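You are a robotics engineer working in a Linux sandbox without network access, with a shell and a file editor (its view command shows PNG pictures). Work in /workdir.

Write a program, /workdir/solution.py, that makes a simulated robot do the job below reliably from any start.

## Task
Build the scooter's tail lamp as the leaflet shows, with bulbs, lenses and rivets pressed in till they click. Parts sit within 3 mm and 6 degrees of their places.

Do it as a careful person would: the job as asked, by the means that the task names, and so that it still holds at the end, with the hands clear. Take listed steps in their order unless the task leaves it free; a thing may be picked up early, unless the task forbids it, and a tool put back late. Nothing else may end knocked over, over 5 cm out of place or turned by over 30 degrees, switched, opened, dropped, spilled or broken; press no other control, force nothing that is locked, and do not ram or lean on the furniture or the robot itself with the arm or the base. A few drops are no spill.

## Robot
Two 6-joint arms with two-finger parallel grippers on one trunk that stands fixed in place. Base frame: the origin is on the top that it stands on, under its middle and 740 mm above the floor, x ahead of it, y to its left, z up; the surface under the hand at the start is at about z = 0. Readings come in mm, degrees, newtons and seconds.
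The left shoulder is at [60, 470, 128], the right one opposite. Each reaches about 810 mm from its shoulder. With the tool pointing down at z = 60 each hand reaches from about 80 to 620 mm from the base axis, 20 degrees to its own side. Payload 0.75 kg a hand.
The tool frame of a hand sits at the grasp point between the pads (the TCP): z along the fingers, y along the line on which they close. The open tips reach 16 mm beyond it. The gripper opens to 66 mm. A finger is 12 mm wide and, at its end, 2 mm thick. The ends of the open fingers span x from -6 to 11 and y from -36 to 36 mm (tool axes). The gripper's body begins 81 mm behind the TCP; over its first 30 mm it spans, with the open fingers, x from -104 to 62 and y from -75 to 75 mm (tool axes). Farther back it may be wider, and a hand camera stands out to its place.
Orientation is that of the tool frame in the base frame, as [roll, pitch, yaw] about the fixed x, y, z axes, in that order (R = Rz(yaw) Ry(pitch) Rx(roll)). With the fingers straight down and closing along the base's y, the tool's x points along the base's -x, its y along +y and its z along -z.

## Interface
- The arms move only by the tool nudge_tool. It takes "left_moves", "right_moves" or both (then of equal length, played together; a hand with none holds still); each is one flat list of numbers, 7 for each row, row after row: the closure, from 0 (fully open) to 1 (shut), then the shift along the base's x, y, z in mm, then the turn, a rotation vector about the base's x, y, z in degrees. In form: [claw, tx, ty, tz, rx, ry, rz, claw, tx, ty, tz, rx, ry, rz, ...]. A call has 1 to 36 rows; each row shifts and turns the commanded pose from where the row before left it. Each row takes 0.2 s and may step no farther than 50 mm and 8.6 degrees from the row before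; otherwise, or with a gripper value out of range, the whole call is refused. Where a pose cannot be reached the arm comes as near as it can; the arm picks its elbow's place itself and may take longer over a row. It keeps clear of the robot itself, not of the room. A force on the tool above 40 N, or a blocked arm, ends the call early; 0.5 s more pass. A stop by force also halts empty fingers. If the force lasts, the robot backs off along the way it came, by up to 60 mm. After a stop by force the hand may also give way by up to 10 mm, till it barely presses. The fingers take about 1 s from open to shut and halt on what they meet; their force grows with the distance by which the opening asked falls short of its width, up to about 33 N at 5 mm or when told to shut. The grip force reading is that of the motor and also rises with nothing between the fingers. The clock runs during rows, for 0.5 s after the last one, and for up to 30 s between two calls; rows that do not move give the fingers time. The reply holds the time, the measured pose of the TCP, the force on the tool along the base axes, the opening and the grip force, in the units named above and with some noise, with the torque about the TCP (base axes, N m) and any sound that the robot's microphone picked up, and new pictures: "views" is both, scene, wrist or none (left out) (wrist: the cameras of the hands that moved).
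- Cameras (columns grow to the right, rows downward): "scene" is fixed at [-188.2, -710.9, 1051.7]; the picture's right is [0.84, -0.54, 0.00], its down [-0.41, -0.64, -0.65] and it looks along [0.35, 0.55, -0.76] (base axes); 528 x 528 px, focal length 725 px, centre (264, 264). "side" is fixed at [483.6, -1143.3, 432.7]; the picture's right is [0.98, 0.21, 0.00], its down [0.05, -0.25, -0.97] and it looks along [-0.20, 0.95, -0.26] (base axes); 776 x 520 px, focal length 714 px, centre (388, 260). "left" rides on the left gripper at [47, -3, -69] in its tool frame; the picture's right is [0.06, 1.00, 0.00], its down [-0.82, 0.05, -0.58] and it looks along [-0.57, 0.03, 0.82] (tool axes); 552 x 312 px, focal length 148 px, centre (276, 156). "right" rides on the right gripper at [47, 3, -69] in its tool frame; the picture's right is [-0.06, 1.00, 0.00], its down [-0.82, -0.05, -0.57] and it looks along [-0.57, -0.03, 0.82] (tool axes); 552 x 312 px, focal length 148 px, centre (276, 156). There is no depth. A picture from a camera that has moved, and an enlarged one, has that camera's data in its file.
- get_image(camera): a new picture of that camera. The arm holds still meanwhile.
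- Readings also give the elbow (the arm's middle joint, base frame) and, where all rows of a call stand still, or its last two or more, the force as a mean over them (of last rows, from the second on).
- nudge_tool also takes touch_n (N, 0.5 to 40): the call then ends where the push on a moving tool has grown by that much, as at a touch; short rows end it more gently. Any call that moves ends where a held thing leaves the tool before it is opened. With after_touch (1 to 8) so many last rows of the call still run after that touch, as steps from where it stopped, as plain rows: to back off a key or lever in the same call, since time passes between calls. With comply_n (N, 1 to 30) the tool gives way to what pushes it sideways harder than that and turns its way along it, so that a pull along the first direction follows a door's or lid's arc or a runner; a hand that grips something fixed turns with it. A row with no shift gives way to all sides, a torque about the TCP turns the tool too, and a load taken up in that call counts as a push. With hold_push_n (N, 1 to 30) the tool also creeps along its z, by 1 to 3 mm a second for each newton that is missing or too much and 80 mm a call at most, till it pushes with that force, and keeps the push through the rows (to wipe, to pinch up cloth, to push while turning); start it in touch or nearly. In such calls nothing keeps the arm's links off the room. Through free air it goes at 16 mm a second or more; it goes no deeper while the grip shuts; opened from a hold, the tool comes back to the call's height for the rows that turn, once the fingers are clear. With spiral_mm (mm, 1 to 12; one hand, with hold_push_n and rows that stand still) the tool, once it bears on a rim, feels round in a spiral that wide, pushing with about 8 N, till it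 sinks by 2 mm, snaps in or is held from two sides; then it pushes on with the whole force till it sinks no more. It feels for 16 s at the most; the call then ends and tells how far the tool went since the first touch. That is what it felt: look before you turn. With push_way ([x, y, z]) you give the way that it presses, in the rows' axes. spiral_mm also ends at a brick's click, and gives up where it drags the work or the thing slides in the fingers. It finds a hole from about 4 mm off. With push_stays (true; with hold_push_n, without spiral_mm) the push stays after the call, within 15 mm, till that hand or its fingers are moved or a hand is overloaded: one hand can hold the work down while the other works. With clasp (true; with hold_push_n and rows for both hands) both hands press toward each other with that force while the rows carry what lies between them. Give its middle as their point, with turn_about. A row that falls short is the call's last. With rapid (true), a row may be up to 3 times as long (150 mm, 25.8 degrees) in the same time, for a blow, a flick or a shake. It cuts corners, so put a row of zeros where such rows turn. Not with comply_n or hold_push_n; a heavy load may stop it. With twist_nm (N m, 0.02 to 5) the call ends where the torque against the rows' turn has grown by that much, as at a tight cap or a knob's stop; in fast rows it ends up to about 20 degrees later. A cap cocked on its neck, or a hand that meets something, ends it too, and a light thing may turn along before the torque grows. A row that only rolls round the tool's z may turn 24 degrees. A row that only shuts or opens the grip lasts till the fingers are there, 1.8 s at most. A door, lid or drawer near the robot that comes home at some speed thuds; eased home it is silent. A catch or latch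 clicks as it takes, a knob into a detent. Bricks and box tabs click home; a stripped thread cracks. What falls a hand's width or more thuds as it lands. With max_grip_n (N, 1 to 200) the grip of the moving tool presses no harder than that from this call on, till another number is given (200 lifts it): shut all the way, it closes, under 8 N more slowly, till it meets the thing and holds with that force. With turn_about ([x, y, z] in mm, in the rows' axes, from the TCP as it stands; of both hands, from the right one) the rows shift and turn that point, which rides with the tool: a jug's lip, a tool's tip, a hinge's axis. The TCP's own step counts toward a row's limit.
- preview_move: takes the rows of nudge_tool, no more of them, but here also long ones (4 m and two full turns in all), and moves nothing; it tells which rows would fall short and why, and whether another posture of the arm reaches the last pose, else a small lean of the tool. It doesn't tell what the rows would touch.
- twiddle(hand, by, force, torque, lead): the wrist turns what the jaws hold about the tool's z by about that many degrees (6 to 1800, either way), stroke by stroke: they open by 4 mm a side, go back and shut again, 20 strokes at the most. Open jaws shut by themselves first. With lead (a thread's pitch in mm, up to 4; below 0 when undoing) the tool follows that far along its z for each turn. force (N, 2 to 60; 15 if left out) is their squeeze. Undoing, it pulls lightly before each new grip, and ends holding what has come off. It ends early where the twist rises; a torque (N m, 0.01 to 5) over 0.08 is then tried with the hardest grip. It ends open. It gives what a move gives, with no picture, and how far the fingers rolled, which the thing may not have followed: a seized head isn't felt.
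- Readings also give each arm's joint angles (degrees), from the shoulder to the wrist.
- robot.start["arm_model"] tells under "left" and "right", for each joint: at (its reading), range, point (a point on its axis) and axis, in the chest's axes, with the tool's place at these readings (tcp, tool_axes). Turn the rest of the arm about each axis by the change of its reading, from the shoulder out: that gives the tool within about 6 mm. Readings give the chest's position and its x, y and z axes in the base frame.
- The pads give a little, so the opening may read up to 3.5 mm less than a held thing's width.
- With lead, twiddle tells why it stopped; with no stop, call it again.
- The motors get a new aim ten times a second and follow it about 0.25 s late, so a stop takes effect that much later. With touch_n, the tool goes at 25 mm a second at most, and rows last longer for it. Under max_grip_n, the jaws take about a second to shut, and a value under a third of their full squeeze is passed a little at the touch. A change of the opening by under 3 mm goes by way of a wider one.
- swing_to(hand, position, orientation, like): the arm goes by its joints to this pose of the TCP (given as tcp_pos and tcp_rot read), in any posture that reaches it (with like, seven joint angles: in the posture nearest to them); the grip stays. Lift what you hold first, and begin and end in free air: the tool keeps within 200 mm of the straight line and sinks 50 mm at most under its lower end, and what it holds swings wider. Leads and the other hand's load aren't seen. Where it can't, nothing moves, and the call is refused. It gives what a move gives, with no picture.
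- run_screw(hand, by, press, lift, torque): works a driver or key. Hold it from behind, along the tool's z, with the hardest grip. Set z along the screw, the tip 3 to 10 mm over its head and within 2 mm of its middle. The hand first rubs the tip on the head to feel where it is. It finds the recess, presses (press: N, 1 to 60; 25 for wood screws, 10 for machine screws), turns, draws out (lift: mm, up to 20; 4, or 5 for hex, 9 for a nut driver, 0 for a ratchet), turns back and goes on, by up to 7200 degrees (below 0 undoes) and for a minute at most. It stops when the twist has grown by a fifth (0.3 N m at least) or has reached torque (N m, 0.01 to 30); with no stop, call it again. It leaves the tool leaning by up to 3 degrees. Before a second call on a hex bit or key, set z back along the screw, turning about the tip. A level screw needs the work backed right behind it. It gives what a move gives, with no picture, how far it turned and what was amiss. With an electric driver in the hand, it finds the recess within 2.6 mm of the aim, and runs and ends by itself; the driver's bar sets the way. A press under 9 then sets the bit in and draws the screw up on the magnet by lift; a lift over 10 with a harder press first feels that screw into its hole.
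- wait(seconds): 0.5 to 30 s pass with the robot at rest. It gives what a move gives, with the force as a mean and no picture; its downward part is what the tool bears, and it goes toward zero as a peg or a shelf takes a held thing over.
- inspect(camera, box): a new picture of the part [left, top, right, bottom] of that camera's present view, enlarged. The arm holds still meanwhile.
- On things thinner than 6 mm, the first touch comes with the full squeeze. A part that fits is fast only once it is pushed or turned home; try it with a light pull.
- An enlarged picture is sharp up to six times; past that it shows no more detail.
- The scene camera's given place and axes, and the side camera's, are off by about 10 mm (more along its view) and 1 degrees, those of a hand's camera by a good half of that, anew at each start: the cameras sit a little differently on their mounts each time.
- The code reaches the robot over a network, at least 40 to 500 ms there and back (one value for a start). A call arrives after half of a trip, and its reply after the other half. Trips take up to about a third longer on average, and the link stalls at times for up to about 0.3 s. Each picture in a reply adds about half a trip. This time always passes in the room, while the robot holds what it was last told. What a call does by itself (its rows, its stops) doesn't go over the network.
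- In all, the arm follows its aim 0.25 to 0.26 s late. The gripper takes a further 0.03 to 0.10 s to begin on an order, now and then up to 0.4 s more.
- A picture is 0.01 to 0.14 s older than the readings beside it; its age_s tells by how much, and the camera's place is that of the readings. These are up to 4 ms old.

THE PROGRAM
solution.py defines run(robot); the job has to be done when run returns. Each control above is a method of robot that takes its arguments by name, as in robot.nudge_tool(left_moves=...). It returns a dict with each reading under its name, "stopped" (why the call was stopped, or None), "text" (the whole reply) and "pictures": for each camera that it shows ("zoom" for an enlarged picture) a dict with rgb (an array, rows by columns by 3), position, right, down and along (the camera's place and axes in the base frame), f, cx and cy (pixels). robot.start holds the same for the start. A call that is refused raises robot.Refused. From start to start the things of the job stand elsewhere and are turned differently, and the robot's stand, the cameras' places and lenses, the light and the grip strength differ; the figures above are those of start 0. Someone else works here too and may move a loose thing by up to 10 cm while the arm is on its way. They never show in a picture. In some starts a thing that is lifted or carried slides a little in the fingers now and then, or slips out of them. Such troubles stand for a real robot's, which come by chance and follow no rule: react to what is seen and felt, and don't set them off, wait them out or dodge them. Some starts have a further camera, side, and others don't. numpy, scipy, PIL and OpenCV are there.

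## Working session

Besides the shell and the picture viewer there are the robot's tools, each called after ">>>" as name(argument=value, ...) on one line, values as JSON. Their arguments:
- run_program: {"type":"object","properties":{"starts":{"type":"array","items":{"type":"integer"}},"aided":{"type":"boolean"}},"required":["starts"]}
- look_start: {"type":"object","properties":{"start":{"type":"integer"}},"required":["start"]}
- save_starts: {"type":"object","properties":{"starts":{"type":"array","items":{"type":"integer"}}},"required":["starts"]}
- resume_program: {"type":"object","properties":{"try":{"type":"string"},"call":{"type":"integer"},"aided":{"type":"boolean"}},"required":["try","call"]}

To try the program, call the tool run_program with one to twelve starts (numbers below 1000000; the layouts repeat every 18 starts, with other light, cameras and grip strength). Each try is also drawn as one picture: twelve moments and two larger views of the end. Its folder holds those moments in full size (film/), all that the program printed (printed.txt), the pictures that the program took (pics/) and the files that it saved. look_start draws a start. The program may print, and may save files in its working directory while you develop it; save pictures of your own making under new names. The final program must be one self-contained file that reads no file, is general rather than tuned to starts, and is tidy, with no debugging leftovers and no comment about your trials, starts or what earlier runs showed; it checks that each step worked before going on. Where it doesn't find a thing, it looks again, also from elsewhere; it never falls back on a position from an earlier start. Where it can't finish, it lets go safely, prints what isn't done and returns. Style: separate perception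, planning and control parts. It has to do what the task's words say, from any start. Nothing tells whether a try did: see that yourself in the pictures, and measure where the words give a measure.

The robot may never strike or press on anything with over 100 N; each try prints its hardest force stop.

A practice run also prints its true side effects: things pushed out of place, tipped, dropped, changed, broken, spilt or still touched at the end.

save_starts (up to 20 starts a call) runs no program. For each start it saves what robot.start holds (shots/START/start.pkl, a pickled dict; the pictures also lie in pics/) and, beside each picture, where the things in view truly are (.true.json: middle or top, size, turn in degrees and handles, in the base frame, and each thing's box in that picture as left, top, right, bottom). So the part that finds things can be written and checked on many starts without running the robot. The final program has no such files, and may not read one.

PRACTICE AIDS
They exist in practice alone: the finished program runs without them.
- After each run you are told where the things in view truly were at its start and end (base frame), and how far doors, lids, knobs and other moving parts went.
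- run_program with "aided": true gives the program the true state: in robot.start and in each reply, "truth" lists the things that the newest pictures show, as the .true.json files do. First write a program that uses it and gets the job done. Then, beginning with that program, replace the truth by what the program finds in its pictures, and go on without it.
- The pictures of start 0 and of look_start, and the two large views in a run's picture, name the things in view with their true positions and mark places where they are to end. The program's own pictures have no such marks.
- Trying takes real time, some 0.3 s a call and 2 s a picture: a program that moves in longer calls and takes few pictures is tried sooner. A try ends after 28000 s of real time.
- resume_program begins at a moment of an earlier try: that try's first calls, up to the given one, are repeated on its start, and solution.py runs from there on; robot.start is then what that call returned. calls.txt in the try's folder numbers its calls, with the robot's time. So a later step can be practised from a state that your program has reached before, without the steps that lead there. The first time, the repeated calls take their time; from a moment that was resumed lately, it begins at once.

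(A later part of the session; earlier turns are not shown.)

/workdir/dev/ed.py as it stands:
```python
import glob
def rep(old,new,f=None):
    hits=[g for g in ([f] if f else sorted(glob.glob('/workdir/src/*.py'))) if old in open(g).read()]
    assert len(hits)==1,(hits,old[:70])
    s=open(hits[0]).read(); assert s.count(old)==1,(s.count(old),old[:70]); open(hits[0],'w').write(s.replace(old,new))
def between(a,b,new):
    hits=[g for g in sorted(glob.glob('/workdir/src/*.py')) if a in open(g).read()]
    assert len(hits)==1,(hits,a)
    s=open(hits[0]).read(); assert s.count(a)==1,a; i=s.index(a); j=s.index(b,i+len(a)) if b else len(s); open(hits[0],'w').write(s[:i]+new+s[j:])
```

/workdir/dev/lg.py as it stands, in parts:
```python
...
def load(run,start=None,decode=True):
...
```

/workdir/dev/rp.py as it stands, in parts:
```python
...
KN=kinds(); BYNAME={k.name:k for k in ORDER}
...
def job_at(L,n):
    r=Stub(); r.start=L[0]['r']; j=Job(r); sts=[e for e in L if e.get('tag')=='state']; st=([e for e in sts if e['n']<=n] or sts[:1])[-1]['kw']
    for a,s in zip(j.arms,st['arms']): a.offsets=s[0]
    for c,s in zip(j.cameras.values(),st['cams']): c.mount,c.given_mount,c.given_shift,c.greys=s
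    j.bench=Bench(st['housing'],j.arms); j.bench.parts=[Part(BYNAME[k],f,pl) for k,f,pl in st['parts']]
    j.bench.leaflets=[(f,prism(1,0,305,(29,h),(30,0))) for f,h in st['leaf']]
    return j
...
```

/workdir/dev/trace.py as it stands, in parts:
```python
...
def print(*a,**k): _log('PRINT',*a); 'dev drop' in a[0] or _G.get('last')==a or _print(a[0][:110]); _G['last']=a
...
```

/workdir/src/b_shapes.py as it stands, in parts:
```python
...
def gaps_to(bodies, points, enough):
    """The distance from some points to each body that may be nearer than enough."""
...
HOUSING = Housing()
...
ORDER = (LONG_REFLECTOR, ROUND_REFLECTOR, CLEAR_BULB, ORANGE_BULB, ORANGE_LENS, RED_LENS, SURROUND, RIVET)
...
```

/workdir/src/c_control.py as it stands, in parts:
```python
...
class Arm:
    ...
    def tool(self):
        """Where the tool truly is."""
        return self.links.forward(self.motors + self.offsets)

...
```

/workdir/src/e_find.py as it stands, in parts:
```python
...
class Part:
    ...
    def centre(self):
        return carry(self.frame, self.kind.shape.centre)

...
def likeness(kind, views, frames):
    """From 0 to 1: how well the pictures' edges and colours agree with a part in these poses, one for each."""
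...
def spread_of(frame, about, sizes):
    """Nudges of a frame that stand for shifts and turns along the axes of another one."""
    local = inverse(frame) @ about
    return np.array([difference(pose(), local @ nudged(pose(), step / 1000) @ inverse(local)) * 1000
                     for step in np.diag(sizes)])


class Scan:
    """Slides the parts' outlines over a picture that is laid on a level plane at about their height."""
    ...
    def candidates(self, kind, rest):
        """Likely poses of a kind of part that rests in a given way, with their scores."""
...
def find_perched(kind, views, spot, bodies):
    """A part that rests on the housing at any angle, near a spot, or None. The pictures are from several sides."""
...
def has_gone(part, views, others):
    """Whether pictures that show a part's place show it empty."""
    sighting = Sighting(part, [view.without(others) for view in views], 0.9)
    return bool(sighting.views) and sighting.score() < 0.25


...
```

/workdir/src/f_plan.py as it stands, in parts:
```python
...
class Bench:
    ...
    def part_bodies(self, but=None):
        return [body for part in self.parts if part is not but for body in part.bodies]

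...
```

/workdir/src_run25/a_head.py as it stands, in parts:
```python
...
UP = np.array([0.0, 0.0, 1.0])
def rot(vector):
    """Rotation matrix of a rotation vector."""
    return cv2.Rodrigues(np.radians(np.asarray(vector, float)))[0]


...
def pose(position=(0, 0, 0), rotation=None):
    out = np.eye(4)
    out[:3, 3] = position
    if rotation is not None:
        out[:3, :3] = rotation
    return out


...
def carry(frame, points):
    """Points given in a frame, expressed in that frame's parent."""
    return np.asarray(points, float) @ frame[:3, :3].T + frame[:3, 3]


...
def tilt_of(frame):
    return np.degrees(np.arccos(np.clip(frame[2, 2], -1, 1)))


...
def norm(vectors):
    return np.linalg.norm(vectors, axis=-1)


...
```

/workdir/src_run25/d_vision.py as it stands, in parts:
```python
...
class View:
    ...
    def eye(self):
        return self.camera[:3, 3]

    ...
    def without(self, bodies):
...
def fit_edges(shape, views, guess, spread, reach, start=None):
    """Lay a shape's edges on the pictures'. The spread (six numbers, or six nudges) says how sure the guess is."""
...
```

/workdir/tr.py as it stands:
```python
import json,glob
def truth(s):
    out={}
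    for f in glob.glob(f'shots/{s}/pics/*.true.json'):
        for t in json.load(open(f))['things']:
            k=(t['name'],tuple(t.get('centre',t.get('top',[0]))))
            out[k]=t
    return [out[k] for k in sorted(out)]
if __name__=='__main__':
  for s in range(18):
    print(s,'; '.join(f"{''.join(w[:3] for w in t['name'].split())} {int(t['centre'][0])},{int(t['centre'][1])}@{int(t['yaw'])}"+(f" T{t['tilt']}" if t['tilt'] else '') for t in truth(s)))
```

```bash
cd /workdir && cat runs/027_*/printed.txt | grep -c DROP; cat > /tmp/e.py <<'EOF'
from ed import *
between('def find_perched(','def has_gone(','''def find_perched(kind, views, spot, bodies):
    """A part that rests on the housing at any angle, near a spot, or None. The pictures are from several sides."""
    shape, middle, depth = kind.shape.plain, kind.shape.centre + (kind.seat + 2) * UP, kind.mouth - kind.seat
    tall = [(frame, solid) for frame, solid in bodies if carry(frame, solid.cloud)[:, 2].max() > middle[2] + 2]
    views = [view.without(tall) for view in views]

    def overlap(frame):
        return -gaps_to(bodies, carry(frame, shape.cloud), 0.0).min(initial=0)

    best, most = None, 0.45
    for tip, lift in ((0, 0), (22, 0), (45, 0), (68, 0), (90, 0), (112, 0), (0, 0.9 * depth), (15, 0.7 * depth)):
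        rest = pose(middle + lift * UP, rot((tip, 0, 0))) @ pose(-kind.shape.centre)
        found = Scan(views[0], spot[:2] + [[-140], [140]], middle[2] + lift).candidates(kind, rest)
        for _, frame in sorted((entry for entry in found if overlap(entry[1]) < 6), key=lambda entry: -entry[0])[:8]:
            for reach in (4.0, 2.5):
                spread = spread_of(frame, frame @ pose(kind.shape.centre), (6, 6, 6, 15, 15, 15))
                fit = fit_edges(shape, views, frame, spread, reach)
                frame = fit.frame
            merit = fit.support * likeness(kind, views, [frame] * len(views))
            if merit > most and overlap(frame) < 4:
                best, most = Part(kind, frame), merit
    return best


''')
EOF
./py /tmp/e.py; ./build final; cat > dev/oh3.py <<'EOF'
"""oh3.py RUN START[:n]...: replay the searches on the housing"""
from rp import *
INV={v:k for k,v in KN.items()}
def cases(run,s):
    L=load(run,s); V={v.n:v for v in views(L)}
    for e in L:
        if e.get('tag')=='log' and e['kw']['s'].startswith('perched'):
            n=e['n']; k=[k for k in ORDER if k.name in e['kw']['s']][0]; vs=[V[m] for m in sorted(V) if m<=n][-3:]
            T={tuple(x['centre']):x for y in L if y['name']=='inspect' and y['n'] in [v.n for v in vs] for x in y['r'].get('truth') or [] if x['name']==INV[k]}
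            yield n,k,vs,job_at(L,n-3),[(x['centre'],x['tilt']) for x in T.values() if x['centre'][2]>30]
if __name__=='__main__':
    rec=[]; old=S.likeness; fe=S.fit_edges; last=[]; ims=[]
    def fe2(*a,**k): r=fe(*a,**k); last[:]=[r]; return r
    def lk(k,v,f): r=old(k,v,f); rec.append((last[0].support,r,last[0].shown,Part(k,f[0]))); return r
    S.likeness=lk; S.fit_edges=fe2
    for s in sys.argv[2:]:
        s,_,only=s.partition(':'); C=list(cases(sys.argv[1],s))
        for n,k,vs,j,T in C[-1:] if only else C:
            rec.clear(); b=j.bench; v=vs[0]; w=v.tool[:3,:3]@rot((0,-9,0))[:,2]; spot=v.eye+w*(42-v.eye[2])/w[2]; t=time.time()
            p=find_perched(k,vs,spot,[(b.housing,HOUSING.deck)]+b.part_bodies())
            T=[(c,t) for c,t in T if not any(q.kind is k and norm(q.centre-c)<8 for q in b.parts)]
            print(s,n,k.name,[([int(v) for v in c],t) for c,t in T],'->',p and ([int(v) for v in p.centre],round(tilt_of(p.frame))),f'{time.time()-t:.0f}s')
            seen=[]; ims.append(np.hstack([cv2.resize(v.rgb[...,::-1],None,fx=.65,fy=.65,interpolation=cv2.INTER_AREA) for v in vs]))
            for sup,like,sh,p in sorted(rec,key=lambda o:-o[0]*o[1]):
                if all(norm(p.centre-c)>10 for c in seen) and len(seen)<2 and sup*like>(.1 if only else .33):
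                    seen.append(p.centre); print(f'      sup {sup:.2f} like {like:.2f} shown {sh:.2f}',p.centre.round(),round(tilt_of(p.frame)),'OK' if any(norm(p.centre-c)<7 for c,_ in T) else '')
    cv2.imwrite('v/a.png',np.vstack(ims[:4]))
EOF
./py dev/oh3.py 027 67:1 83:1
```

```text
33
67 225 clear bulb [([268, -33, 55], 124)] -> None 3s
      sup 0.61 like 0.68 shown 0.91 [266. -36.  52.] 63 OK
      sup 0.55 like 0.52 shown 1.00 [271. -27.  57.] 103 
83 435 surround [([254, -40, 74], 40)] -> None 15s
      sup 0.51 like 0.60 shown 0.33 [257. -39.  70.] 30 OK
      sup 0.40 like 0.43 shown 0.29 [261. -40.  48.] 2 
```

View /workdir/v/a.png

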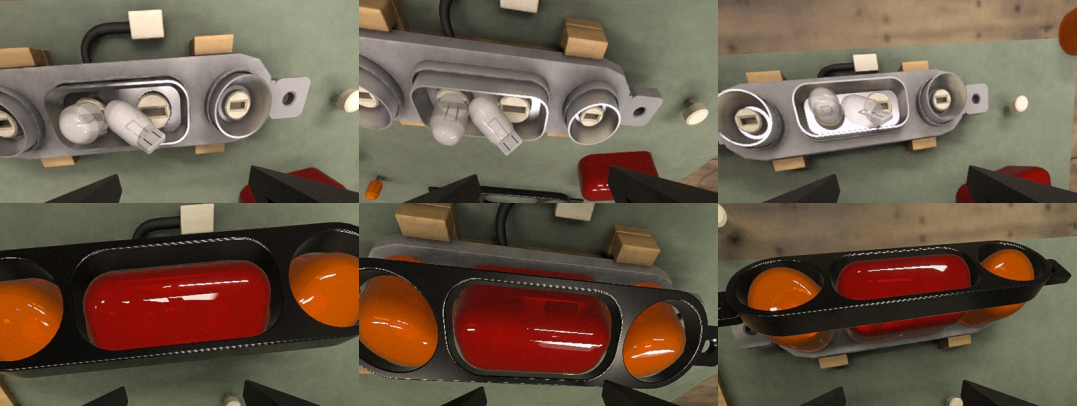

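```bash
cd /workdir && ls && wc -l src/*.py && cat build && awk 'length>120 {print FILENAME": "FNR": "length}' src/*.py
```

```text
build
dev
mk.py
mont.py
pics
py
runs
shots
solution.py
src
src_run17
src_run19
src_run25
start0
tr.py
v
   172 src/a_head.py
   374 src/b_shapes.py
   158 src/c_control.py
   296 src/d_vision.py
   355 src/e_find.py
   326 src/f_plan.py
   450 src/g_job.py
  2131 total
#!/bin/bash
cd /workdir
if [ "$1" = final ]; then cat src/[a-g]_*.py > solution.py; else cat src/[a-g]_*.py dev/rec.py dev/trace.py "$@" > solution.py; fi
src/b_shapes.py: 133: 121
src/f_plan.py: 124: 123
src/f_plan.py: 177: 122
```

```bash
cd /workdir && cat src/g_job.py
```

```text
# =============================================================================
# The job
# =============================================================================

class Setback(Exception):
    """A step has not worked and may be tried again."""


class GiveUp(Exception):
    """The job cannot be finished."""


@dataclass
class Load:
    """A part in a hand."""
    arm: Arm
    part: Part
    held: np.ndarray      # its pose in the tool's frame
    width: float

    @property
    def frame(self):
        return self.arm.tool @ self.held

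    @property
    def gripped(self):
        return self.width - 5 < self.arm.width < self.width + 0.8 and self.arm.width > 1

    def tool_for(self, frame, lift=0.0):
        return shifted(frame, lift * UP) @ inverse(self.held)


class Job:
    # Distance, yaw, lean and roll of the left hand for its looks at the housing; the right one mirrors them.
    CLOSE_LOOKS = ((140, 0, 0, -5), (150, -10, 28, 0), (180, 0, -22, -15))
    HOUSING_LOOKS = ((260, 0, 5, -12), (200, -30, 15, 0), (220, -60, 12, 0), (200, -125, 5, 12),
                     (190, -180, 10, 15), (150, -10, 28, 0), (200, 45, 0, -10), (290, 0, 5, -35),
                     (140, 0, 0, -5), (180, 0, -22, -15))
    SURVEY = np.array([(510, -260), (370, -260), (230, -260), (90, -260), (90, 0), (230, 0), (370, 0), (510, 0),
                       (90, 260), (230, 260), (370, 260), (510, 260), (510, 80)], float)

    def __init__(self, robot):
        self.robot = robot
        self.arms = [Arm(robot, side) for side in ("left", "right")]
        self.cameras = {arm: HandCamera(robot, arm) for arm in self.arms}
        self.bench = None
        self.working = None       # the arm that is out over the bench
        self.load = None
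        self.last_seen = {}       # for a kind of part that has gone missing
        self.decoys = []          # sightings that a close look did not bear out
        self.knocks = 0

    def run(self):
        self.attempt(self.calibrate)
        self.attempt(self.survey)
        for _ in range(40):
            self.attempt(self.fit_next)
            if not self.bench.next_kind():
                self.attempt(self.check_lamp)
            if not self.bench.next_kind():
                return
        raise GiveUp("the parts do not stay in their places")

    def attempt(self, step, *arguments):
        """Do a step, again and again if there are setbacks."""
        for _ in range(10):
            try:
                self.recover()
                return step(*arguments)
            except (Setback, Stopped) as trouble:
                print(f"Setback: {trouble}")
                self.knocks += isinstance(trouble, Stopped) and (not self.load or self.load.gripped)
            if self.knocks > 3:
                raise GiveUp("the arm keeps meeting something")
        raise GiveUp("a step has failed ten times over")

    def undone(self):
        """What is left of the job, in words."""
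        if not self.bench:
            return ["no part fitted"]
        return ([f"{kind.name} not fitted" for kind in ORDER for _ in self.bench.free_places(kind)]
                + ["a part is in its place but not clicked home"] * self.clicks_lacking())

    def clicks_lacking(self):
        """How many of the parts in their places have not clicked, or have popped loose again."""
        return sum(part.kind.clicks for part in self.bench.seated()) - sum(arm.snaps - arm.pops for arm in self.arms)

    # ---- moving about -------------------------------------------------------

    @staticmethod
    def parking(arm):
        return pose((280, 430 * arm.sign, 230), hand_rotation(0))

    def use(self, arm):
        """One arm at a time is out over the bench."""
        if self.working is not arm:
            self.park()
        self.working = arm

    def riding_points(self, opening):
        """Points on the hand and on what it holds, in the tool's frame."""
        held = [carry(self.load.held, self.load.part.kind.shape.bulk)] if self.load else []
        return np.vstack([HAND.points(opening), *held])

    def travel(self, arm, goal, opening=None):
        """Take a hand to a pose, over whatever is in the way."""
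        self.use(arm)
        if opening:
            arm.ask_opening(opening)
        points, load = self.riding_points(max(arm.width, opening or 0)), self.load
        first, second, goal = plan_route(self.bench, arm, goal, points, load and load.part)
        arm.move(first, first, second, second, goal, step=25.0 if load else 40.0)

    def park(self):
        if self.working:
            self.travel(self.working, self.parking(self.working), Arm.OPENING)
            self.working = None

    def rise(self, arm, height=CLEAR_HEIGHT):
        """Go straight up, gently at first, till the hand is clear of all parts."""
        start, load = arm.tool, self.load
        clear = raised_clear(self.bench, start, self.riding_points(arm.width), height, load and load.part)
        lift = max(5.0, (clear - start)[2, 3])
        lifts = [step for step in (1.5, 4, 8, 14, 22, 32, 44, 58) if step < lift - 2] + [lift]
        arm.follow([arm.links.solve(shifted(start, step * UP)) for step in lifts])

    # ---- looking ------------------------------------------------------------

    def calibrate(self):
        """Look at the housing from many sides, to learn its pose and each arm's errors."""
        calibration = Calibration(list(self.cameras.values()))
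        for arm in self.arms:
            arm.renew_command()
            arm.move(self.parking(arm))
        for arm, camera in self.cameras.items():
            spots = sorted(self.SURVEY + (40, 0), key=lambda spot: norm(spot - self.SURVEY.mean(0)))
            if calibration.housing is not None:
                spots.insert(0, calibration.housing[:2, 3])
            if not any(self.sight_housing(calibration, camera, spot, self.HOUSING_LOOKS[0]) for spot in spots):
                raise GiveUp("the housing is nowhere to be seen")
            for look in self.HOUSING_LOOKS[1:]:
                self.sight_housing(calibration, camera, calibration.housing[:2, 3], look)
            arm.move(self.parking(arm))
            if calibration.count(camera) < 5:
                raise GiveUp("the housing cannot be seen well enough")
        self.bench = Bench(calibration.housing, self.arms)

    @staticmethod
    def looking_at(camera, spot, look):
        sign, (distance, yaw, lean, roll) = camera.arm.sign, look
        return camera.watching(np.r_[spot[:2], Housing.RIM], distance, hand_rotation(yaw * sign, lean, roll * sign))

    def sight_housing(self, calibration, camera, spot, look):
        arm, tool = camera.arm, self.looking_at(camera, spot, look)
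        if arm.links.margin(tool) < 0:
            return False
        camera.note_given_place(arm.move(tool, views="wrist"))
        if calibration.count(camera):
            view = camera.look(carry(calibration.housing, HOUSING.corners), 25 if calibration.count(camera) < 2 else 6)
        else:
            view = camera.look_wide(1.5)
        fit = find_housing(view, calibration.housing)
        if fit.support > 0.7:
            calibration.add(camera, view, fit)
        return fit.support > 0.7

    def look_down(self, spots, yaw=0.0):
        """Pictures of these spots of the bench, each by the arm that has the better view."""
        views = []
        for spot in np.clip(spots, (60, -340), (520, 340)):
            plans = [(*plan_view(self.bench, camera, spot, yaw=yaw), arm) for arm, camera in self.cameras.items()]
            tool, _, arm = min(plans, key=lambda plan: plan[1] + 8 * (plan[2] is not self.working))
            if tool is not None:
                self.travel(arm, tool, Arm.OPENING)
                views.append(self.cameras[arm].look_wide(2.5))
        return views

    def survey(self):
        views = self.look_down(self.SURVEY)
        self.bench.leaflets = find_leaflets(views)
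        self.bench.board = find_board(views, self.bench.area)
        self.bench.parts += find_parts(views, self.bench.area, self.bench.bodies(), self.bench.missing())

    def search(self, kind):
        """Look for a part: round where it was last seen and, if no twin is at hand, all over and from other angles."""
        bench, spot = self.bench, self.last_seen.get(kind)
        if spot is not None:
            if norm((bench.on_housing(spot) - spot)[:2]) < 60:
                self.search_housing(kind, bench.on_housing(spot))
            for around in ([(-60, 0), (60, 0)], [(-150, -90), (150, -90), (150, 90), (-150, 90)]):
                if kind in bench.missing():
                    self.search_bench(spot[:2] + around)
        for way in (0, 1, -1):
            if bench.free_places(kind) and not bench.loose(kind):
                self.search_bench(self.SURVEY + (-60 * way, 110 * way), 25 * way)
        if bench.free_places(kind) and not bench.loose(kind):
            raise GiveUp(f"no {kind.name} is to be seen")

    def false_bodies(self):
        """The bodies of sightings that have proved false more than once."""
        return [body for part in self.decoys for body in part.bodies
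                if sum(norm(part.centre - other.centre) < 15 for other in self.decoys) > 1]

    def search_bench(self, spots, yaw=0.0):
        bench, views = self.bench, self.look_down(spots, yaw)
        bench.parts = [part for part in bench.parts
                       if part.perched or not has_gone(part, views, bench.bodies(part))]
        known = bench.bodies() + ([] if yaw else self.false_bodies())
        bench.parts += find_parts(views, bench.area, known, bench.missing(), fallen=True)

    def search_housing(self, kind, spot):
        """Look from three sides whether a part is in the seat at that spot of the housing, or rests near it."""
        bench, views = self.bench, []
        camera = self.cameras[min(self.arms, key=lambda arm: norm(arm.links.shoulder - spot))]
        for look in self.CLOSE_LOOKS:
            self.travel(camera.arm, self.looking_at(camera, spot, look), Arm.OPENING)
            views.append(camera.look_wide(2.0))
        place = min(bench.free_places(kind), key=lambda other: norm(bench.seat(kind, other)[:3, 3] - spot))
        votes = sum(sits_at(Part(kind, bench.seat(kind, place)), view, bench.bodies()) for view in views)
        clicked = kind.clicks and self.clicks_lacking() < 0
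        if votes >= (1 if clicked else len(views)):
            part = Part(kind, bench.seat(kind, place), place if clicked == kind.clicks else None)
        else:
            bodies = [(bench.housing, HOUSING.deck)] + bench.part_bodies() + self.false_bodies()
            part = find_perched(kind, views, spot, bodies)
        bench.parts += [part] if part else []

    def lose(self, part):
        self.bench.parts.remove(part)
        self.last_seen[part.kind] = part.centre

    def look_in_hand(self):
        load = self.load
        view = self.cameras[load.arm].look(carry(load.frame, load.part.kind.shape.cloud), 7)
        held = locate_in_hand(load.part.kind, view, load.held)
        if held is None:
            raise Setback(f"the {load.part.kind.name} is not to be seen in the hand")
        load.held = held

    def check_seated(self, arm, parts):
        """Look whether parts sit where they should; those that do not have to be looked for."""
        view = self.cameras[arm].look(np.vstack([part.cloud for part in parts]), 8)
        amiss = [part for part in parts if not sits_at(part, view, self.bench.bodies(part))]
        for part in amiss:
            self.lose(part)
        return not amiss

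    def check_lamp(self):
        """A last look at the parts that show from outside."""
        self.secure()
        arm = self.working or self.arms[0]
        self.travel(arm, plan_view(self.bench, self.cameras[arm], self.bench.housing[:2, 3], 290.0)[0], Arm.OPENING)
        self.check_seated(arm, [part for part in self.bench.parts if part.kind in ORDER[-4:]])

    # ---- fitting parts ------------------------------------------------------

    def fit_next(self):
        """Fit the next part, or move it to where it can be taken to its seat from."""
        self.secure()
        kind = self.bench.next_kind()
        if kind in self.bench.missing():
            self.search(kind)
        if not self.bench.loose(kind):
            return
        part, place = choose_part(self.bench, self.arms, kind)
        places = [place] + [other for other in self.bench.free_places(kind)
                            if kind.handed and other != place and other not in part.refused]
        grasp, direct = self.approach(part, [self.bench.seat(kind, place) for place in places])
        self.take(part, grasp)
        self.rise(grasp.arm, max(CLEAR_HEIGHT, part.foot + kind.shape.size[2]))
        if not direct:
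            self.put_down(grasp.goal)
            return
        for place in places * 2:
            if self.insert(self.bench.seat(kind, place)) or not kind.clicks:
                break
            part.refused.append(place)
        part.place = place
        self.let_go(self.bench.seat(kind, place))
        if not self.check_seated(grasp.arm, [part]):
            raise Setback(f"the {kind.name} does not sit as it should")

    def choose_grasp(self, part, seats):
        """A grasp, and whether it leads straight to the first seat. It serves the other seats too if it can."""
        grasps = grasps_of(self.bench, self.arms, part)
        while True:
            direct = plan_grasp(self.bench, part, grasps, seats) or plan_grasp(self.bench, part, grasps, seats[:1])
            grasp = direct or plan_shift(self.bench, self.arms, part, grasps, seats[0])
            if not grasp:
                self.lose(part)
                self.decoys.append(part)
                raise Setback(f"there is no way to take the {part.kind.name}")
            self.use(grasp.arm)
            tool = part.frame @ grasp.hold
            if not self.bench.nearness_to_robot(carry(tool, HAND.span)) or grasp.arm.reaches(tool):
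                return grasp, direct is not None
            grasps = [other for other in grasps
                      if other.arm is not grasp.arm or norm(difference(other.hold, grasp.hold)[3:]) > 12]

    def approach(self, part, seats):
        """Hover over a part and see just where it is. Gives what choose_grasp gives."""
        view = None
        for looks_left in (3, 2, 1, 0):
            looker = self.working
            grasp, direct = self.choose_grasp(part, seats)
            top = 120.0 if self.bench.trespass(part.cloud) else max(CLEAR_HEIGHT, part.top + 18)
            opening = max(grasp.opening, 45)
            hover = raised_clear(self.bench, part.frame @ grasp.hold, HAND.points(opening), top)
            step = difference(view.tool, hover) if view and looker is grasp.arm else np.full(6, np.inf)
            if norm(step[:3]) < 25 and norm(step[3:]) < 35:
                break
            self.travel(grasp.arm, hover, opening)
            if looks_left:
                view = self.cameras[grasp.arm].look(part.cloud, 11)
                frame = locate(part, view, self.bench.bodies(part), self.bench.level)
                if frame is None:
                    self.lose(part)
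                    self.decoys.append(part)
                    raise Setback(f"the {part.kind.name} is not where it was")
                part.frame = frame
        return grasp, direct

    def take(self, part, grasp):
        arm, tool = grasp.arm, part.frame @ grasp.hold
        above = raised(tool, HAND.points(grasp.opening), max(CLEAR_HEIGHT, part.top + 8))
        arm.ask_opening(grasp.opening)
        arm.move(above, above, above, tool, step=10.0)
        part.tried.append(tool)
        if not arm.settle(tool, Hand.PAD, 2.2):
            raise Setback(f"the fingers do not get down beside the {part.kind.name}")
        arm.set_opening(0)
        held = inverse(arm.tool) @ part.frame
        middle = carry(held, carry(grasp.hold, Hand.PAD))
        self.load = Load(arm, part, shifted(held, (0, -middle[1], 0)), grasp.width)
        if not self.load.gripped:
            raise Setback(f"the fingers have not closed on the {part.kind.name}")
        part.tried.pop()
        if part.foot < 6:
            self.bench.levels.append(part.foot)

    def insert(self, seat):
        """Bring the held part over its seat and press it home. Tells whether it clicked."""
        load = self.load
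        arm, kind = load.arm, load.part.kind
        depth = kind.mouth - kind.seat
        snaps = arm.snaps
        under = [other.top for other in self.bench.seated()
                 if norm((other.frame - seat)[:2, 3]) < kind.shape.size[0] / 2 + 20]
        hover = max([CLEAR_HEIGHT] + [top + 8 for top in under]) - kind.seat

        def height():
            return (load.frame - seat)[2, 3]

        def clicked():
            return arm.snaps > snaps

        def aim():
            goal = plan_put(self.bench, arm, load.part, load.held, seat, load.width, True)
            if goal is None:
                raise Setback(f"the {kind.name} lies badly in the hand")
            return goal

        for miss in ((0, 0), (0, 0), (1.2, 0), (-1.2, 0), (0, 1.2), (0, -1.2)):
            self.travel(arm, load.tool_for(aim(), hover))
            self.look_in_hand()
            goal = shifted(aim(), (*miss, 0))
            if abs(difference(arm.tool, load.tool_for(goal, hover))).max() > 8:
                self.travel(arm, load.tool_for(goal, hover))
            arm.move(load.tool_for(goal, hover - 3), load.tool_for(goal, depth + 2.5), step=8.0)
            arm.settle(load.tool_for(goal, depth + 2.5), load.held[:3, 3], 1.4)
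            arm.move(load.tool_for(goal, depth - 5), step=1.5)
            if height() < depth - 2.5 and not clicked():
                arm.move(load.tool_for(goal), step=3.0)
            if isinstance(kind.shape, Lens) and self.clicks_lacking() > 0:
                raise Setback(f"a bulb may have come loose under the {kind.name}")
            if clicked() or height() < 4:
                gently = {} if kind.clicks and not clicked() else {"forces": (2.0,)}
                arm.press_home(load.tool_for(goal), load.held[:3, 3], **gently)
                if clicked() or (load.gripped and height() < 2.5):
                    return clicked()
            self.rise(arm, kind.seat + hover)
        raise Setback(f"the {kind.name} does not find its seat")

    def secure(self):
        """While a click is lacking, press on the parts that can be got at, the nearest to the hand first."""
        hand = (self.working or self.arms[0]).tool[:3, 3]
        for part in sorted(self.bench.seated(), key=lambda other: norm((other.centre - hand)[:2])):
            if self.clicks_lacking() > 0 and part.kind.clicks and self.bench.uncovered(part):
                self.push(part)

    def push(self, part):
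        """Press a part home with the fingertips, if it still sits in its place."""
        arm, tool, tip = plan_push(self.bench, self.arms, part)
        self.travel(arm, raised_clear(self.bench, tool, HAND.points(45), part.top + 18), 45)
        if self.check_seated(arm, [part]):
            arm.set_opening(1)
            arm.move(shifted(tool, 15 * UP), shifted(tool, 4 * UP), step=6.0)
            arm.settle(shifted(tool, 4 * UP), tip, 1.4)
            arm.move(shifted(tool, -1.5 * UP), step=1.0)
            arm.press_home(tool, tip)
            self.rise(arm, part.top + 18)

    def put_down(self, spot):
        """Stand or lay the held part on the bench."""
        load = self.load
        self.travel(load.arm, load.tool_for(spot, 25))
        load.arm.move(load.tool_for(spot, 20), load.tool_for(spot, 4), step=6.0)
        load.arm.move(load.tool_for(spot, -2), step=1.0)
        load.arm.press(load.arm.tool, Hand.PAD, 0.0, 0.0)
        self.let_go(spot)

    def let_go(self, frame):
        """Leave the held part in that pose."""
        load, self.load = self.load, None
        load.part.frame, load.part.disturbed = frame, True
        load.arm.set_opening(load.width + 6)
        self.rise(load.arm, max(CLEAR_HEIGHT, load.part.top + 18))

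    def recover(self):
        """After a setback: get the hand empty and clear, and its command known."""
        arm, load = self.working, self.load
        if not arm:
            return
        if load and not load.gripped:
            self.let_go(load.frame)
            self.lose(load.part)
        clear = raised_clear(self.bench, arm.tool, self.riding_points(arm.width), CLEAR_HEIGHT, load and load.part)
        if (clear - arm.tool)[2, 3] > 5 or not arm.command_known:
            self.rise(arm, 90.0)
        if not arm.command_known:
            arm.renew_command()
        if self.load:
            spots = (plan_put(self.bench, arm, load.part, load.held, spot, load.width, False)
                     for spot in itertools.islice(free_spots(self.bench, load.part), 48))
            self.put_down(next((spot for spot in spots if spot is not None), load.part.frame))


def run(robot):
    job = Job(robot)
    try:
        job.run()
    except (GiveUp, Stopped, robot.Refused) as reason:
        print(f"Cannot finish: {reason}")
    try:
        job.recover()
        job.park()
    except (GiveUp, Setback, Stopped, robot.Refused) as reason:
        print(f"Cannot clear the hands: {reason}")
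    undone = job.undone()
    print("Not done: " + "; ".join(undone) if undone else "The tail lamp is built.")
```

```bash
cd /workdir && cat src/a_head.py src/c_control.py
```

```text
"""Builds the scooter's tail lamp as the leaflet shows.

Order of work: reflectors, clear bulbs, orange bulbs, lenses, surround, rivets.

The file has five parts: geometry, control, perception, planning and the job.
Lengths are in mm, angles in degrees, forces in newtons. A pose is a 4 x 4 matrix
in the base frame unless its name says otherwise.
"""
import copy
import functools
import itertools
from dataclasses import dataclass, field, replace

import cv2
import numpy as np
from scipy.optimize import least_squares
from scipy.spatial.transform import Rotation

# =============================================================================
# Geometry
# =============================================================================

UP = np.array([0.0, 0.0, 1.0])


def rot(vector):
    """Rotation matrix of a rotation vector."""
    return cv2.Rodrigues(np.radians(np.asarray(vector, float)))[0]


def rotvec(matrix):
    return Rotation.from_matrix(matrix[:3, :3]).as_rotvec(degrees=True)


def pose(position=(0, 0, 0), rotation=None):
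    out = np.eye(4)
    out[:3, 3] = position
    if rotation is not None:
        out[:3, :3] = rotation
    return out


def flat_pose(x, y, z=0.0, yaw=0.0):
    return pose((x, y, z), rot((0, 0, yaw)))


def inverse(frame):
    back = frame[:3, :3].T
    return pose(-back @ frame[:3, 3], back)


def carry(frame, points):
    """Points given in a frame, expressed in that frame's parent."""
    return np.asarray(points, float) @ frame[:3, :3].T + frame[:3, 3]


def shifted(frame, shift):
    return pose(frame[:3, 3] + shift, frame[:3, :3])


def nudged(frame, step):
    """A frame after a shift and a turn (six numbers) along its own axes."""
    return frame @ pose(step[:3], rot(step[3:]))


def difference(frame, other):
    """The six numbers that nudge one frame onto the other."""
    step = inverse(frame) @ other
    return np.r_[step[:3, 3], rotvec(step)]


def yaw_of(frame):
    return np.degrees(np.arctan2(frame[1, 0], frame[0, 0]))


def tilt_of(frame):
    return np.degrees(np.arccos(np.clip(frame[2, 2], -1, 1)))


def wrap(angle, period=360.0):
    return (angle + period / 2) % period - period / 2


def norm(vectors):
    return np.linalg.norm(vectors, axis=-1)


def unit(vectors):
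    return vectors / np.maximum(norm(vectors), 1e-9)[..., None]


def outside(area, points):
    """How far points lie beyond a level rectangle (its lowest and highest corner), in x and y."""
    return abs(points[..., :2] - np.clip(points[..., :2], *area))


def hand_rotation(yaw, lean=0.0, roll=0.0):
    """Fingers down. At yaw 0 they close along y; a positive lean lowers the camera's side."""
    return rot((0, 0, yaw)) @ rot((0, -lean, 0)) @ rot((roll, 0, 0)) @ np.diag([-1.0, 1.0, -1.0])


class Linkage:
    """One arm's kinematics: waist, shoulder, elbow, forearm roll, wrist pitch, tool roll."""

    LOW = np.array([-170.0, -85.0, 14.0, -120.0, 12.0, -168.0])
    HIGH = np.array([170.0, 76.0, 158.0, 120.0, 122.0, 168.0])

    def __init__(self, model, chest):
        points = np.array(model["point"]) + chest
        self.shoulder = points[1]
        self.upper = norm(points[3] - points[1])
        self.fore = norm(points[5] - points[3])
        self.hand = norm(np.array(model["tcp"]) + chest - points[5])

    def chain(self, q):
        """The tool's pose, and each joint's axis and a point on it."""
        waist = rot((0, 0, q[0]))
        elbow = self.shoulder + waist @ rot((0, q[1], 0))[:, 2] * self.upper
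        fore = waist @ rot((0, q[1] + q[2] - 90, 0)) @ rot((q[3], 0, 0))
        wrist = elbow + fore[:, 0] * self.fore
        tool = fore @ rot((0, q[4] + 90, 0)) @ rot((0, 0, q[5]))
        axes = np.array([UP, waist[:, 1], waist[:, 1], fore[:, 0], fore[:, 1], tool[:, 2]])
        points = np.array([self.shoulder, self.shoulder, elbow, wrist, wrist, wrist])
        return pose(wrist + tool[:, 2] * self.hand, tool), axes, points

    def forward(self, q):
        return self.chain(q)[0]

    def solve(self, tool):
        """Joint angles for a tool pose; out of reach, the elbow comes out straight."""
        reach = tool[:3, 3] - tool[:3, 2] * self.hand - self.shoulder
        cosine = (reach @ reach - self.upper ** 2 - self.fore ** 2) / (2 * self.upper * self.fore)
        elbow = np.arccos(np.clip(cosine, -1, 1))
        shoulder = (np.arctan2(np.hypot(reach[0], reach[1]), reach[2])
                    - np.arctan2(self.fore * np.sin(elbow), self.upper + self.fore * np.cos(elbow)))
        q = np.degrees([np.arctan2(reach[1], reach[0]), shoulder, elbow])
        m = (rot((0, 0, q[0])) @ rot((0, q[1] + q[2] - 90, 0))).T @ tool[:3, :3]
        wrist = [np.arctan2(m[1, 2], -m[2, 2]), np.arccos(np.clip(m[0, 2], -1, 1)),
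                 np.arctan2(m[0, 1], -m[0, 0])]
        return np.r_[q, np.degrees(wrist)]

    def margin(self, tool):
        """Degrees left to the nearest joint limit; below zero the pose is out of reach."""
        q = self.solve(tool)
        return min((q - self.LOW).min(), (self.HIGH - q).min())

    def torques(self, q, force, point):
        """Joint torques (N m) that a force at a point of the hand exerts."""
        _, axes, points = self.chain(q)
        return (axes * np.cross(point - points, force)).sum(1) / 1000

    def weight_torques(self, q):
        tool, axes, points = self.chain(q)
        links = (((points[1] + points[2]) / 2, 7.8, 2), ((points[2] + points[3]) / 2, 7.4, 3),
                 (points[3] + 80 * tool[:3, 2], 7.8, 6))
        total = np.zeros(6)
        for centre, weight, joints in links:
            lever = centre - points[:joints]
            total[:joints] += weight * (axes[:joints, 1] * lever[:, 0] - axes[:joints, 0] * lever[:, 1])
        return total / 1000

    def line(self, start, end, step, turn):
        """Joint angles along a straight line, turning the way round that the wrist allows."""
        q0, q1 = self.solve(start), self.solve(end)
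        sweep = [self.forward(q0 + (q1 - q0) * s) for s in np.linspace(0, 1, 5)]
        angle = sum(norm(difference(a, b)[3:]) for a, b in zip(sweep, sweep[1:]))
        shift = end[:3, 3] - start[:3, 3]
        count = int(np.ceil(max(norm(shift) / step, angle / turn, 1e-6)))
        return [self.solve(pose(start[:3, 3] + shift * s, self.forward(q0 + (q1 - q0) * s)[:3, :3]))
                for s in np.arange(1, count + 1) / count]


# =============================================================================
# Control
# =============================================================================

class Stopped(Exception):
    """A move ended early or could not be made."""


class Arm:
    """Moves one arm in true coordinates, making up for its joints' sag, friction and offsets."""

    STIFFNESS = np.radians([43.0, 265.0, 227.0, 78.0, 37.0, 10.4])   # N m a degree
    SAG = np.array([0.0, 0.02, 0.08, 0.0, 0.03, 0.0])
    SAG_PER_NM = np.array([0.0, 0.162, 0.15, 0.7, 0.4, 0.0])
    BAND = np.array([0.27, 0.09, 0.42, 0.15, 0.12, 0.29])            # friction's dead band
    BAND_PER_NM = np.array([0.0, 0.089, 0.0, 0.0, 0.0, 0.0])
    LAG_ROWS = np.array([0.28, 0.0, 0.03, 0.06, 0.45, 0.2])          # behind the quickest joint
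    OPENING = 66.0

    def __init__(self, robot, side):
        self.robot, self.side = robot, side
        self.sign = 1 if side == "left" else -1
        self.links = Linkage(robot.start["arm_model"][side], np.round(robot.start["chest position"]))
        self.offsets = np.zeros(6)      # true joint angles less their readings
        self.claw = 0.0
        self.snaps = self.pops = 0      # how often a part was heard to click home, and to come loose
        self._read(robot.start)
        self._guess_command()

    def reading_in(self, reply):
        turn = Rotation.from_euler("xyz", reply[self.side + "_tcp_rot"], degrees=True)
        return pose(reply[self.side + "_tcp_pos"], turn.as_matrix())

    def _read(self, reply):
        self.motors = self.links.solve(self.reading_in(reply))
        self.width = reply[self.side + "_width"]
        self.force = np.array(reply.get(self.side + "_mean force", reply[self.side + "_ft_force"]))

    @property
    def tool(self):
        """Where the tool truly is."""
        return self.links.forward(self.motors + self.offsets)

    def _give(self, motors):
        """How far the joints sag, and how wide their dead bands are."""
        load = self.links.weight_torques(motors)
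        return self.SAG + self.SAG_PER_NM * load, self.BAND + self.BAND_PER_NM * abs(load)

    def _guess_command(self):
        self.command = self.links.forward(self.motors - self._give(self.motors)[0])
        self.command_known = False

    def renew_command(self):
        """In free air, give an absolute aim, so that the commanded pose is known exactly."""
        position = np.round(self.command[:3, 3], 1)
        angles = np.round(Rotation.from_matrix(self.command[:3, :3]).as_euler("xyz", degrees=True), 1)
        try:
            reply = self.robot.swing_to(hand=self.side, position=position.tolist(), orientation=angles.tolist())
        except self.robot.Refused:
            return
        self._read(reply)
        self.command = pose(position, Rotation.from_euler("xyz", angles, degrees=True).as_matrix())
        self.command_known = not reply["stopped"]

    def _play(self, commands, **options):
        """Send commanded joint angles as rows."""
        rows, aims, aim = [], [], self.command
        for q in commands:
            goal = self.links.forward(q)
            shift, turn = goal[:3, 3] - aim[:3, 3], rotvec(goal[:3, :3] @ aim[:3, :3].T)
            count = int(max(norm(shift) / 49, norm(turn) / 8.5)) + 1
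            shift, turn = np.round(shift / count, 1), np.degrees(np.round(np.radians(turn / count), 4))
            for _ in range(count):
                aim = pose(aim[:3, 3] + shift, rot(turn) @ aim[:3, :3])
                rows.append([self.claw, *shift, *turn])
                aims.append(aim)
        for first in range(0, len(rows), 36):
            batch = np.array(rows[first:first + 36])
            reply = self.robot.nudge_tool(**{self.side + "_moves": batch.ravel().tolist()}, **options)
            self._read(reply)
            self.command = aims[first + len(batch) - 1]
            heard = str(reply.get("heard"))
            self.snaps += heard.count("snap") + heard.count("click")
            self.pops += heard.count("pop")
            if reply["stopped"] or "out of reach" in reply["text"]:
                self._guess_command()
                raise Stopped(reply["stopped"] or "a pose is out of reach")
        return reply

    def follow(self, path, rest=1, **options):
        """Run through true joint angles. The last row centres the dead bands, so nothing creeps."""
        path = np.array(path) - self.offsets
        path[:, 1:3] += np.outer(np.maximum(7 - path[:, 2], 0), (-0.5, 1))      # a straight elbow could flip over
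        path = np.vstack([self.motors, path] + [path[-1]] * (rest + 1))
        commands, way = [], np.zeros(6)
        for before, here, after in zip(path, path[1:], path[2:]):
            sag, band = self._give(here)
            way = np.clip(way + (here - before) / 0.04, -1, 1)
            commands.append(here - sag + band * way + self.LAG_ROWS * (after - before) / 2)
        return self._play(commands + [path[-1] - sag], **options)

    def move(self, *goals, step=40.0, turn=7.5, **options):
        """Go through tool poses along straight lines, easing into the last one."""
        path, here = [self.motors + self.offsets], self.tool
        for goal in goals:
            path += self.links.line(here, goal, step, turn)
            here = goal
        last = path[-1] - path[-2]
        if abs(last).max() > 1.0:
            path[-1:] = [path[-1] - last * share for share in (0.4, 0.1, 0.0)]
        return self.follow(path[1:], **options)

    def reaches(self, goal):
        """Whether the robot, which keeps clear of itself, would let the tool down to a pose."""
        path = self.links.line(self.tool, shifted(goal, 130 * UP), 150.0, 30.0) + [self.links.solve(goal)]
        aims = [self.command] + [self.links.forward(q - self.offsets) for q in path]
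        rows = [np.r_[0.0, (b - a)[:3, 3], rotvec(b[:3, :3] @ a[:3, :3].T)] for a, b in zip(aims, aims[1:])]
        try:
            reply = self.robot.preview_move(**{self.side + "_moves": np.ravel(rows).tolist()})
        except self.robot.Refused:
            return False
        return "fall short" not in reply["text"]

    def settle(self, goal, point, within):
        """Correct till a point that rides with the tool is near where the goal has it. Tells whether it is."""
        for tries_left in (2, 1, 0):
            miss = carry(self.tool, point) - carry(goal, point)
            if norm(miss * (1, 1, 0.6)) < within or miss[2] > 4 or not tries_left:
                return norm(miss) < 4
            self.move(goal, step=4.0, rest=0)

    def ask_opening(self, opening):
        """The fingers go to this opening during the next move; 0 shuts them."""
        self.claw = float(np.clip((self.OPENING - opening) / 66.7, 0, 1)) if opening else 1.0

    def set_opening(self, opening):
        self.ask_opening(opening)
        self._play([self.links.solve(self.command)] * 3)

    def press(self, goal, point, *forces):
        """Aim at a pose, and on top of that push a point that rides with the tool down, force by force."""
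        q = self.links.solve(goal)
        sag, band = self._give(q - self.offsets)
        torques = [self.links.torques(q, -force * UP, carry(goal, point)) for force in forces]
        return self._play([q - self.offsets - sag + torque / self.STIFFNESS + band * np.tanh(torque / 0.5)
                           for torque in torques])

    def press_home(self, goal, point, forces=(5.0, 10.0, 15.0)):
        """Press harder and harder till there is a click, and ease off again without pulling."""
        snaps = self.snaps
        for force in forces:
            height = (carry(self.tool, point) - carry(goal, point))[2]
            self.press(shifted(goal, min(0.0, height - 1) * UP), point, force / 2, force, force, force)
            if self.snaps > snaps:
                break
        self.press(self.tool, point, *np.linspace(0.7 * force, 0.6, 4), 0.6)
```

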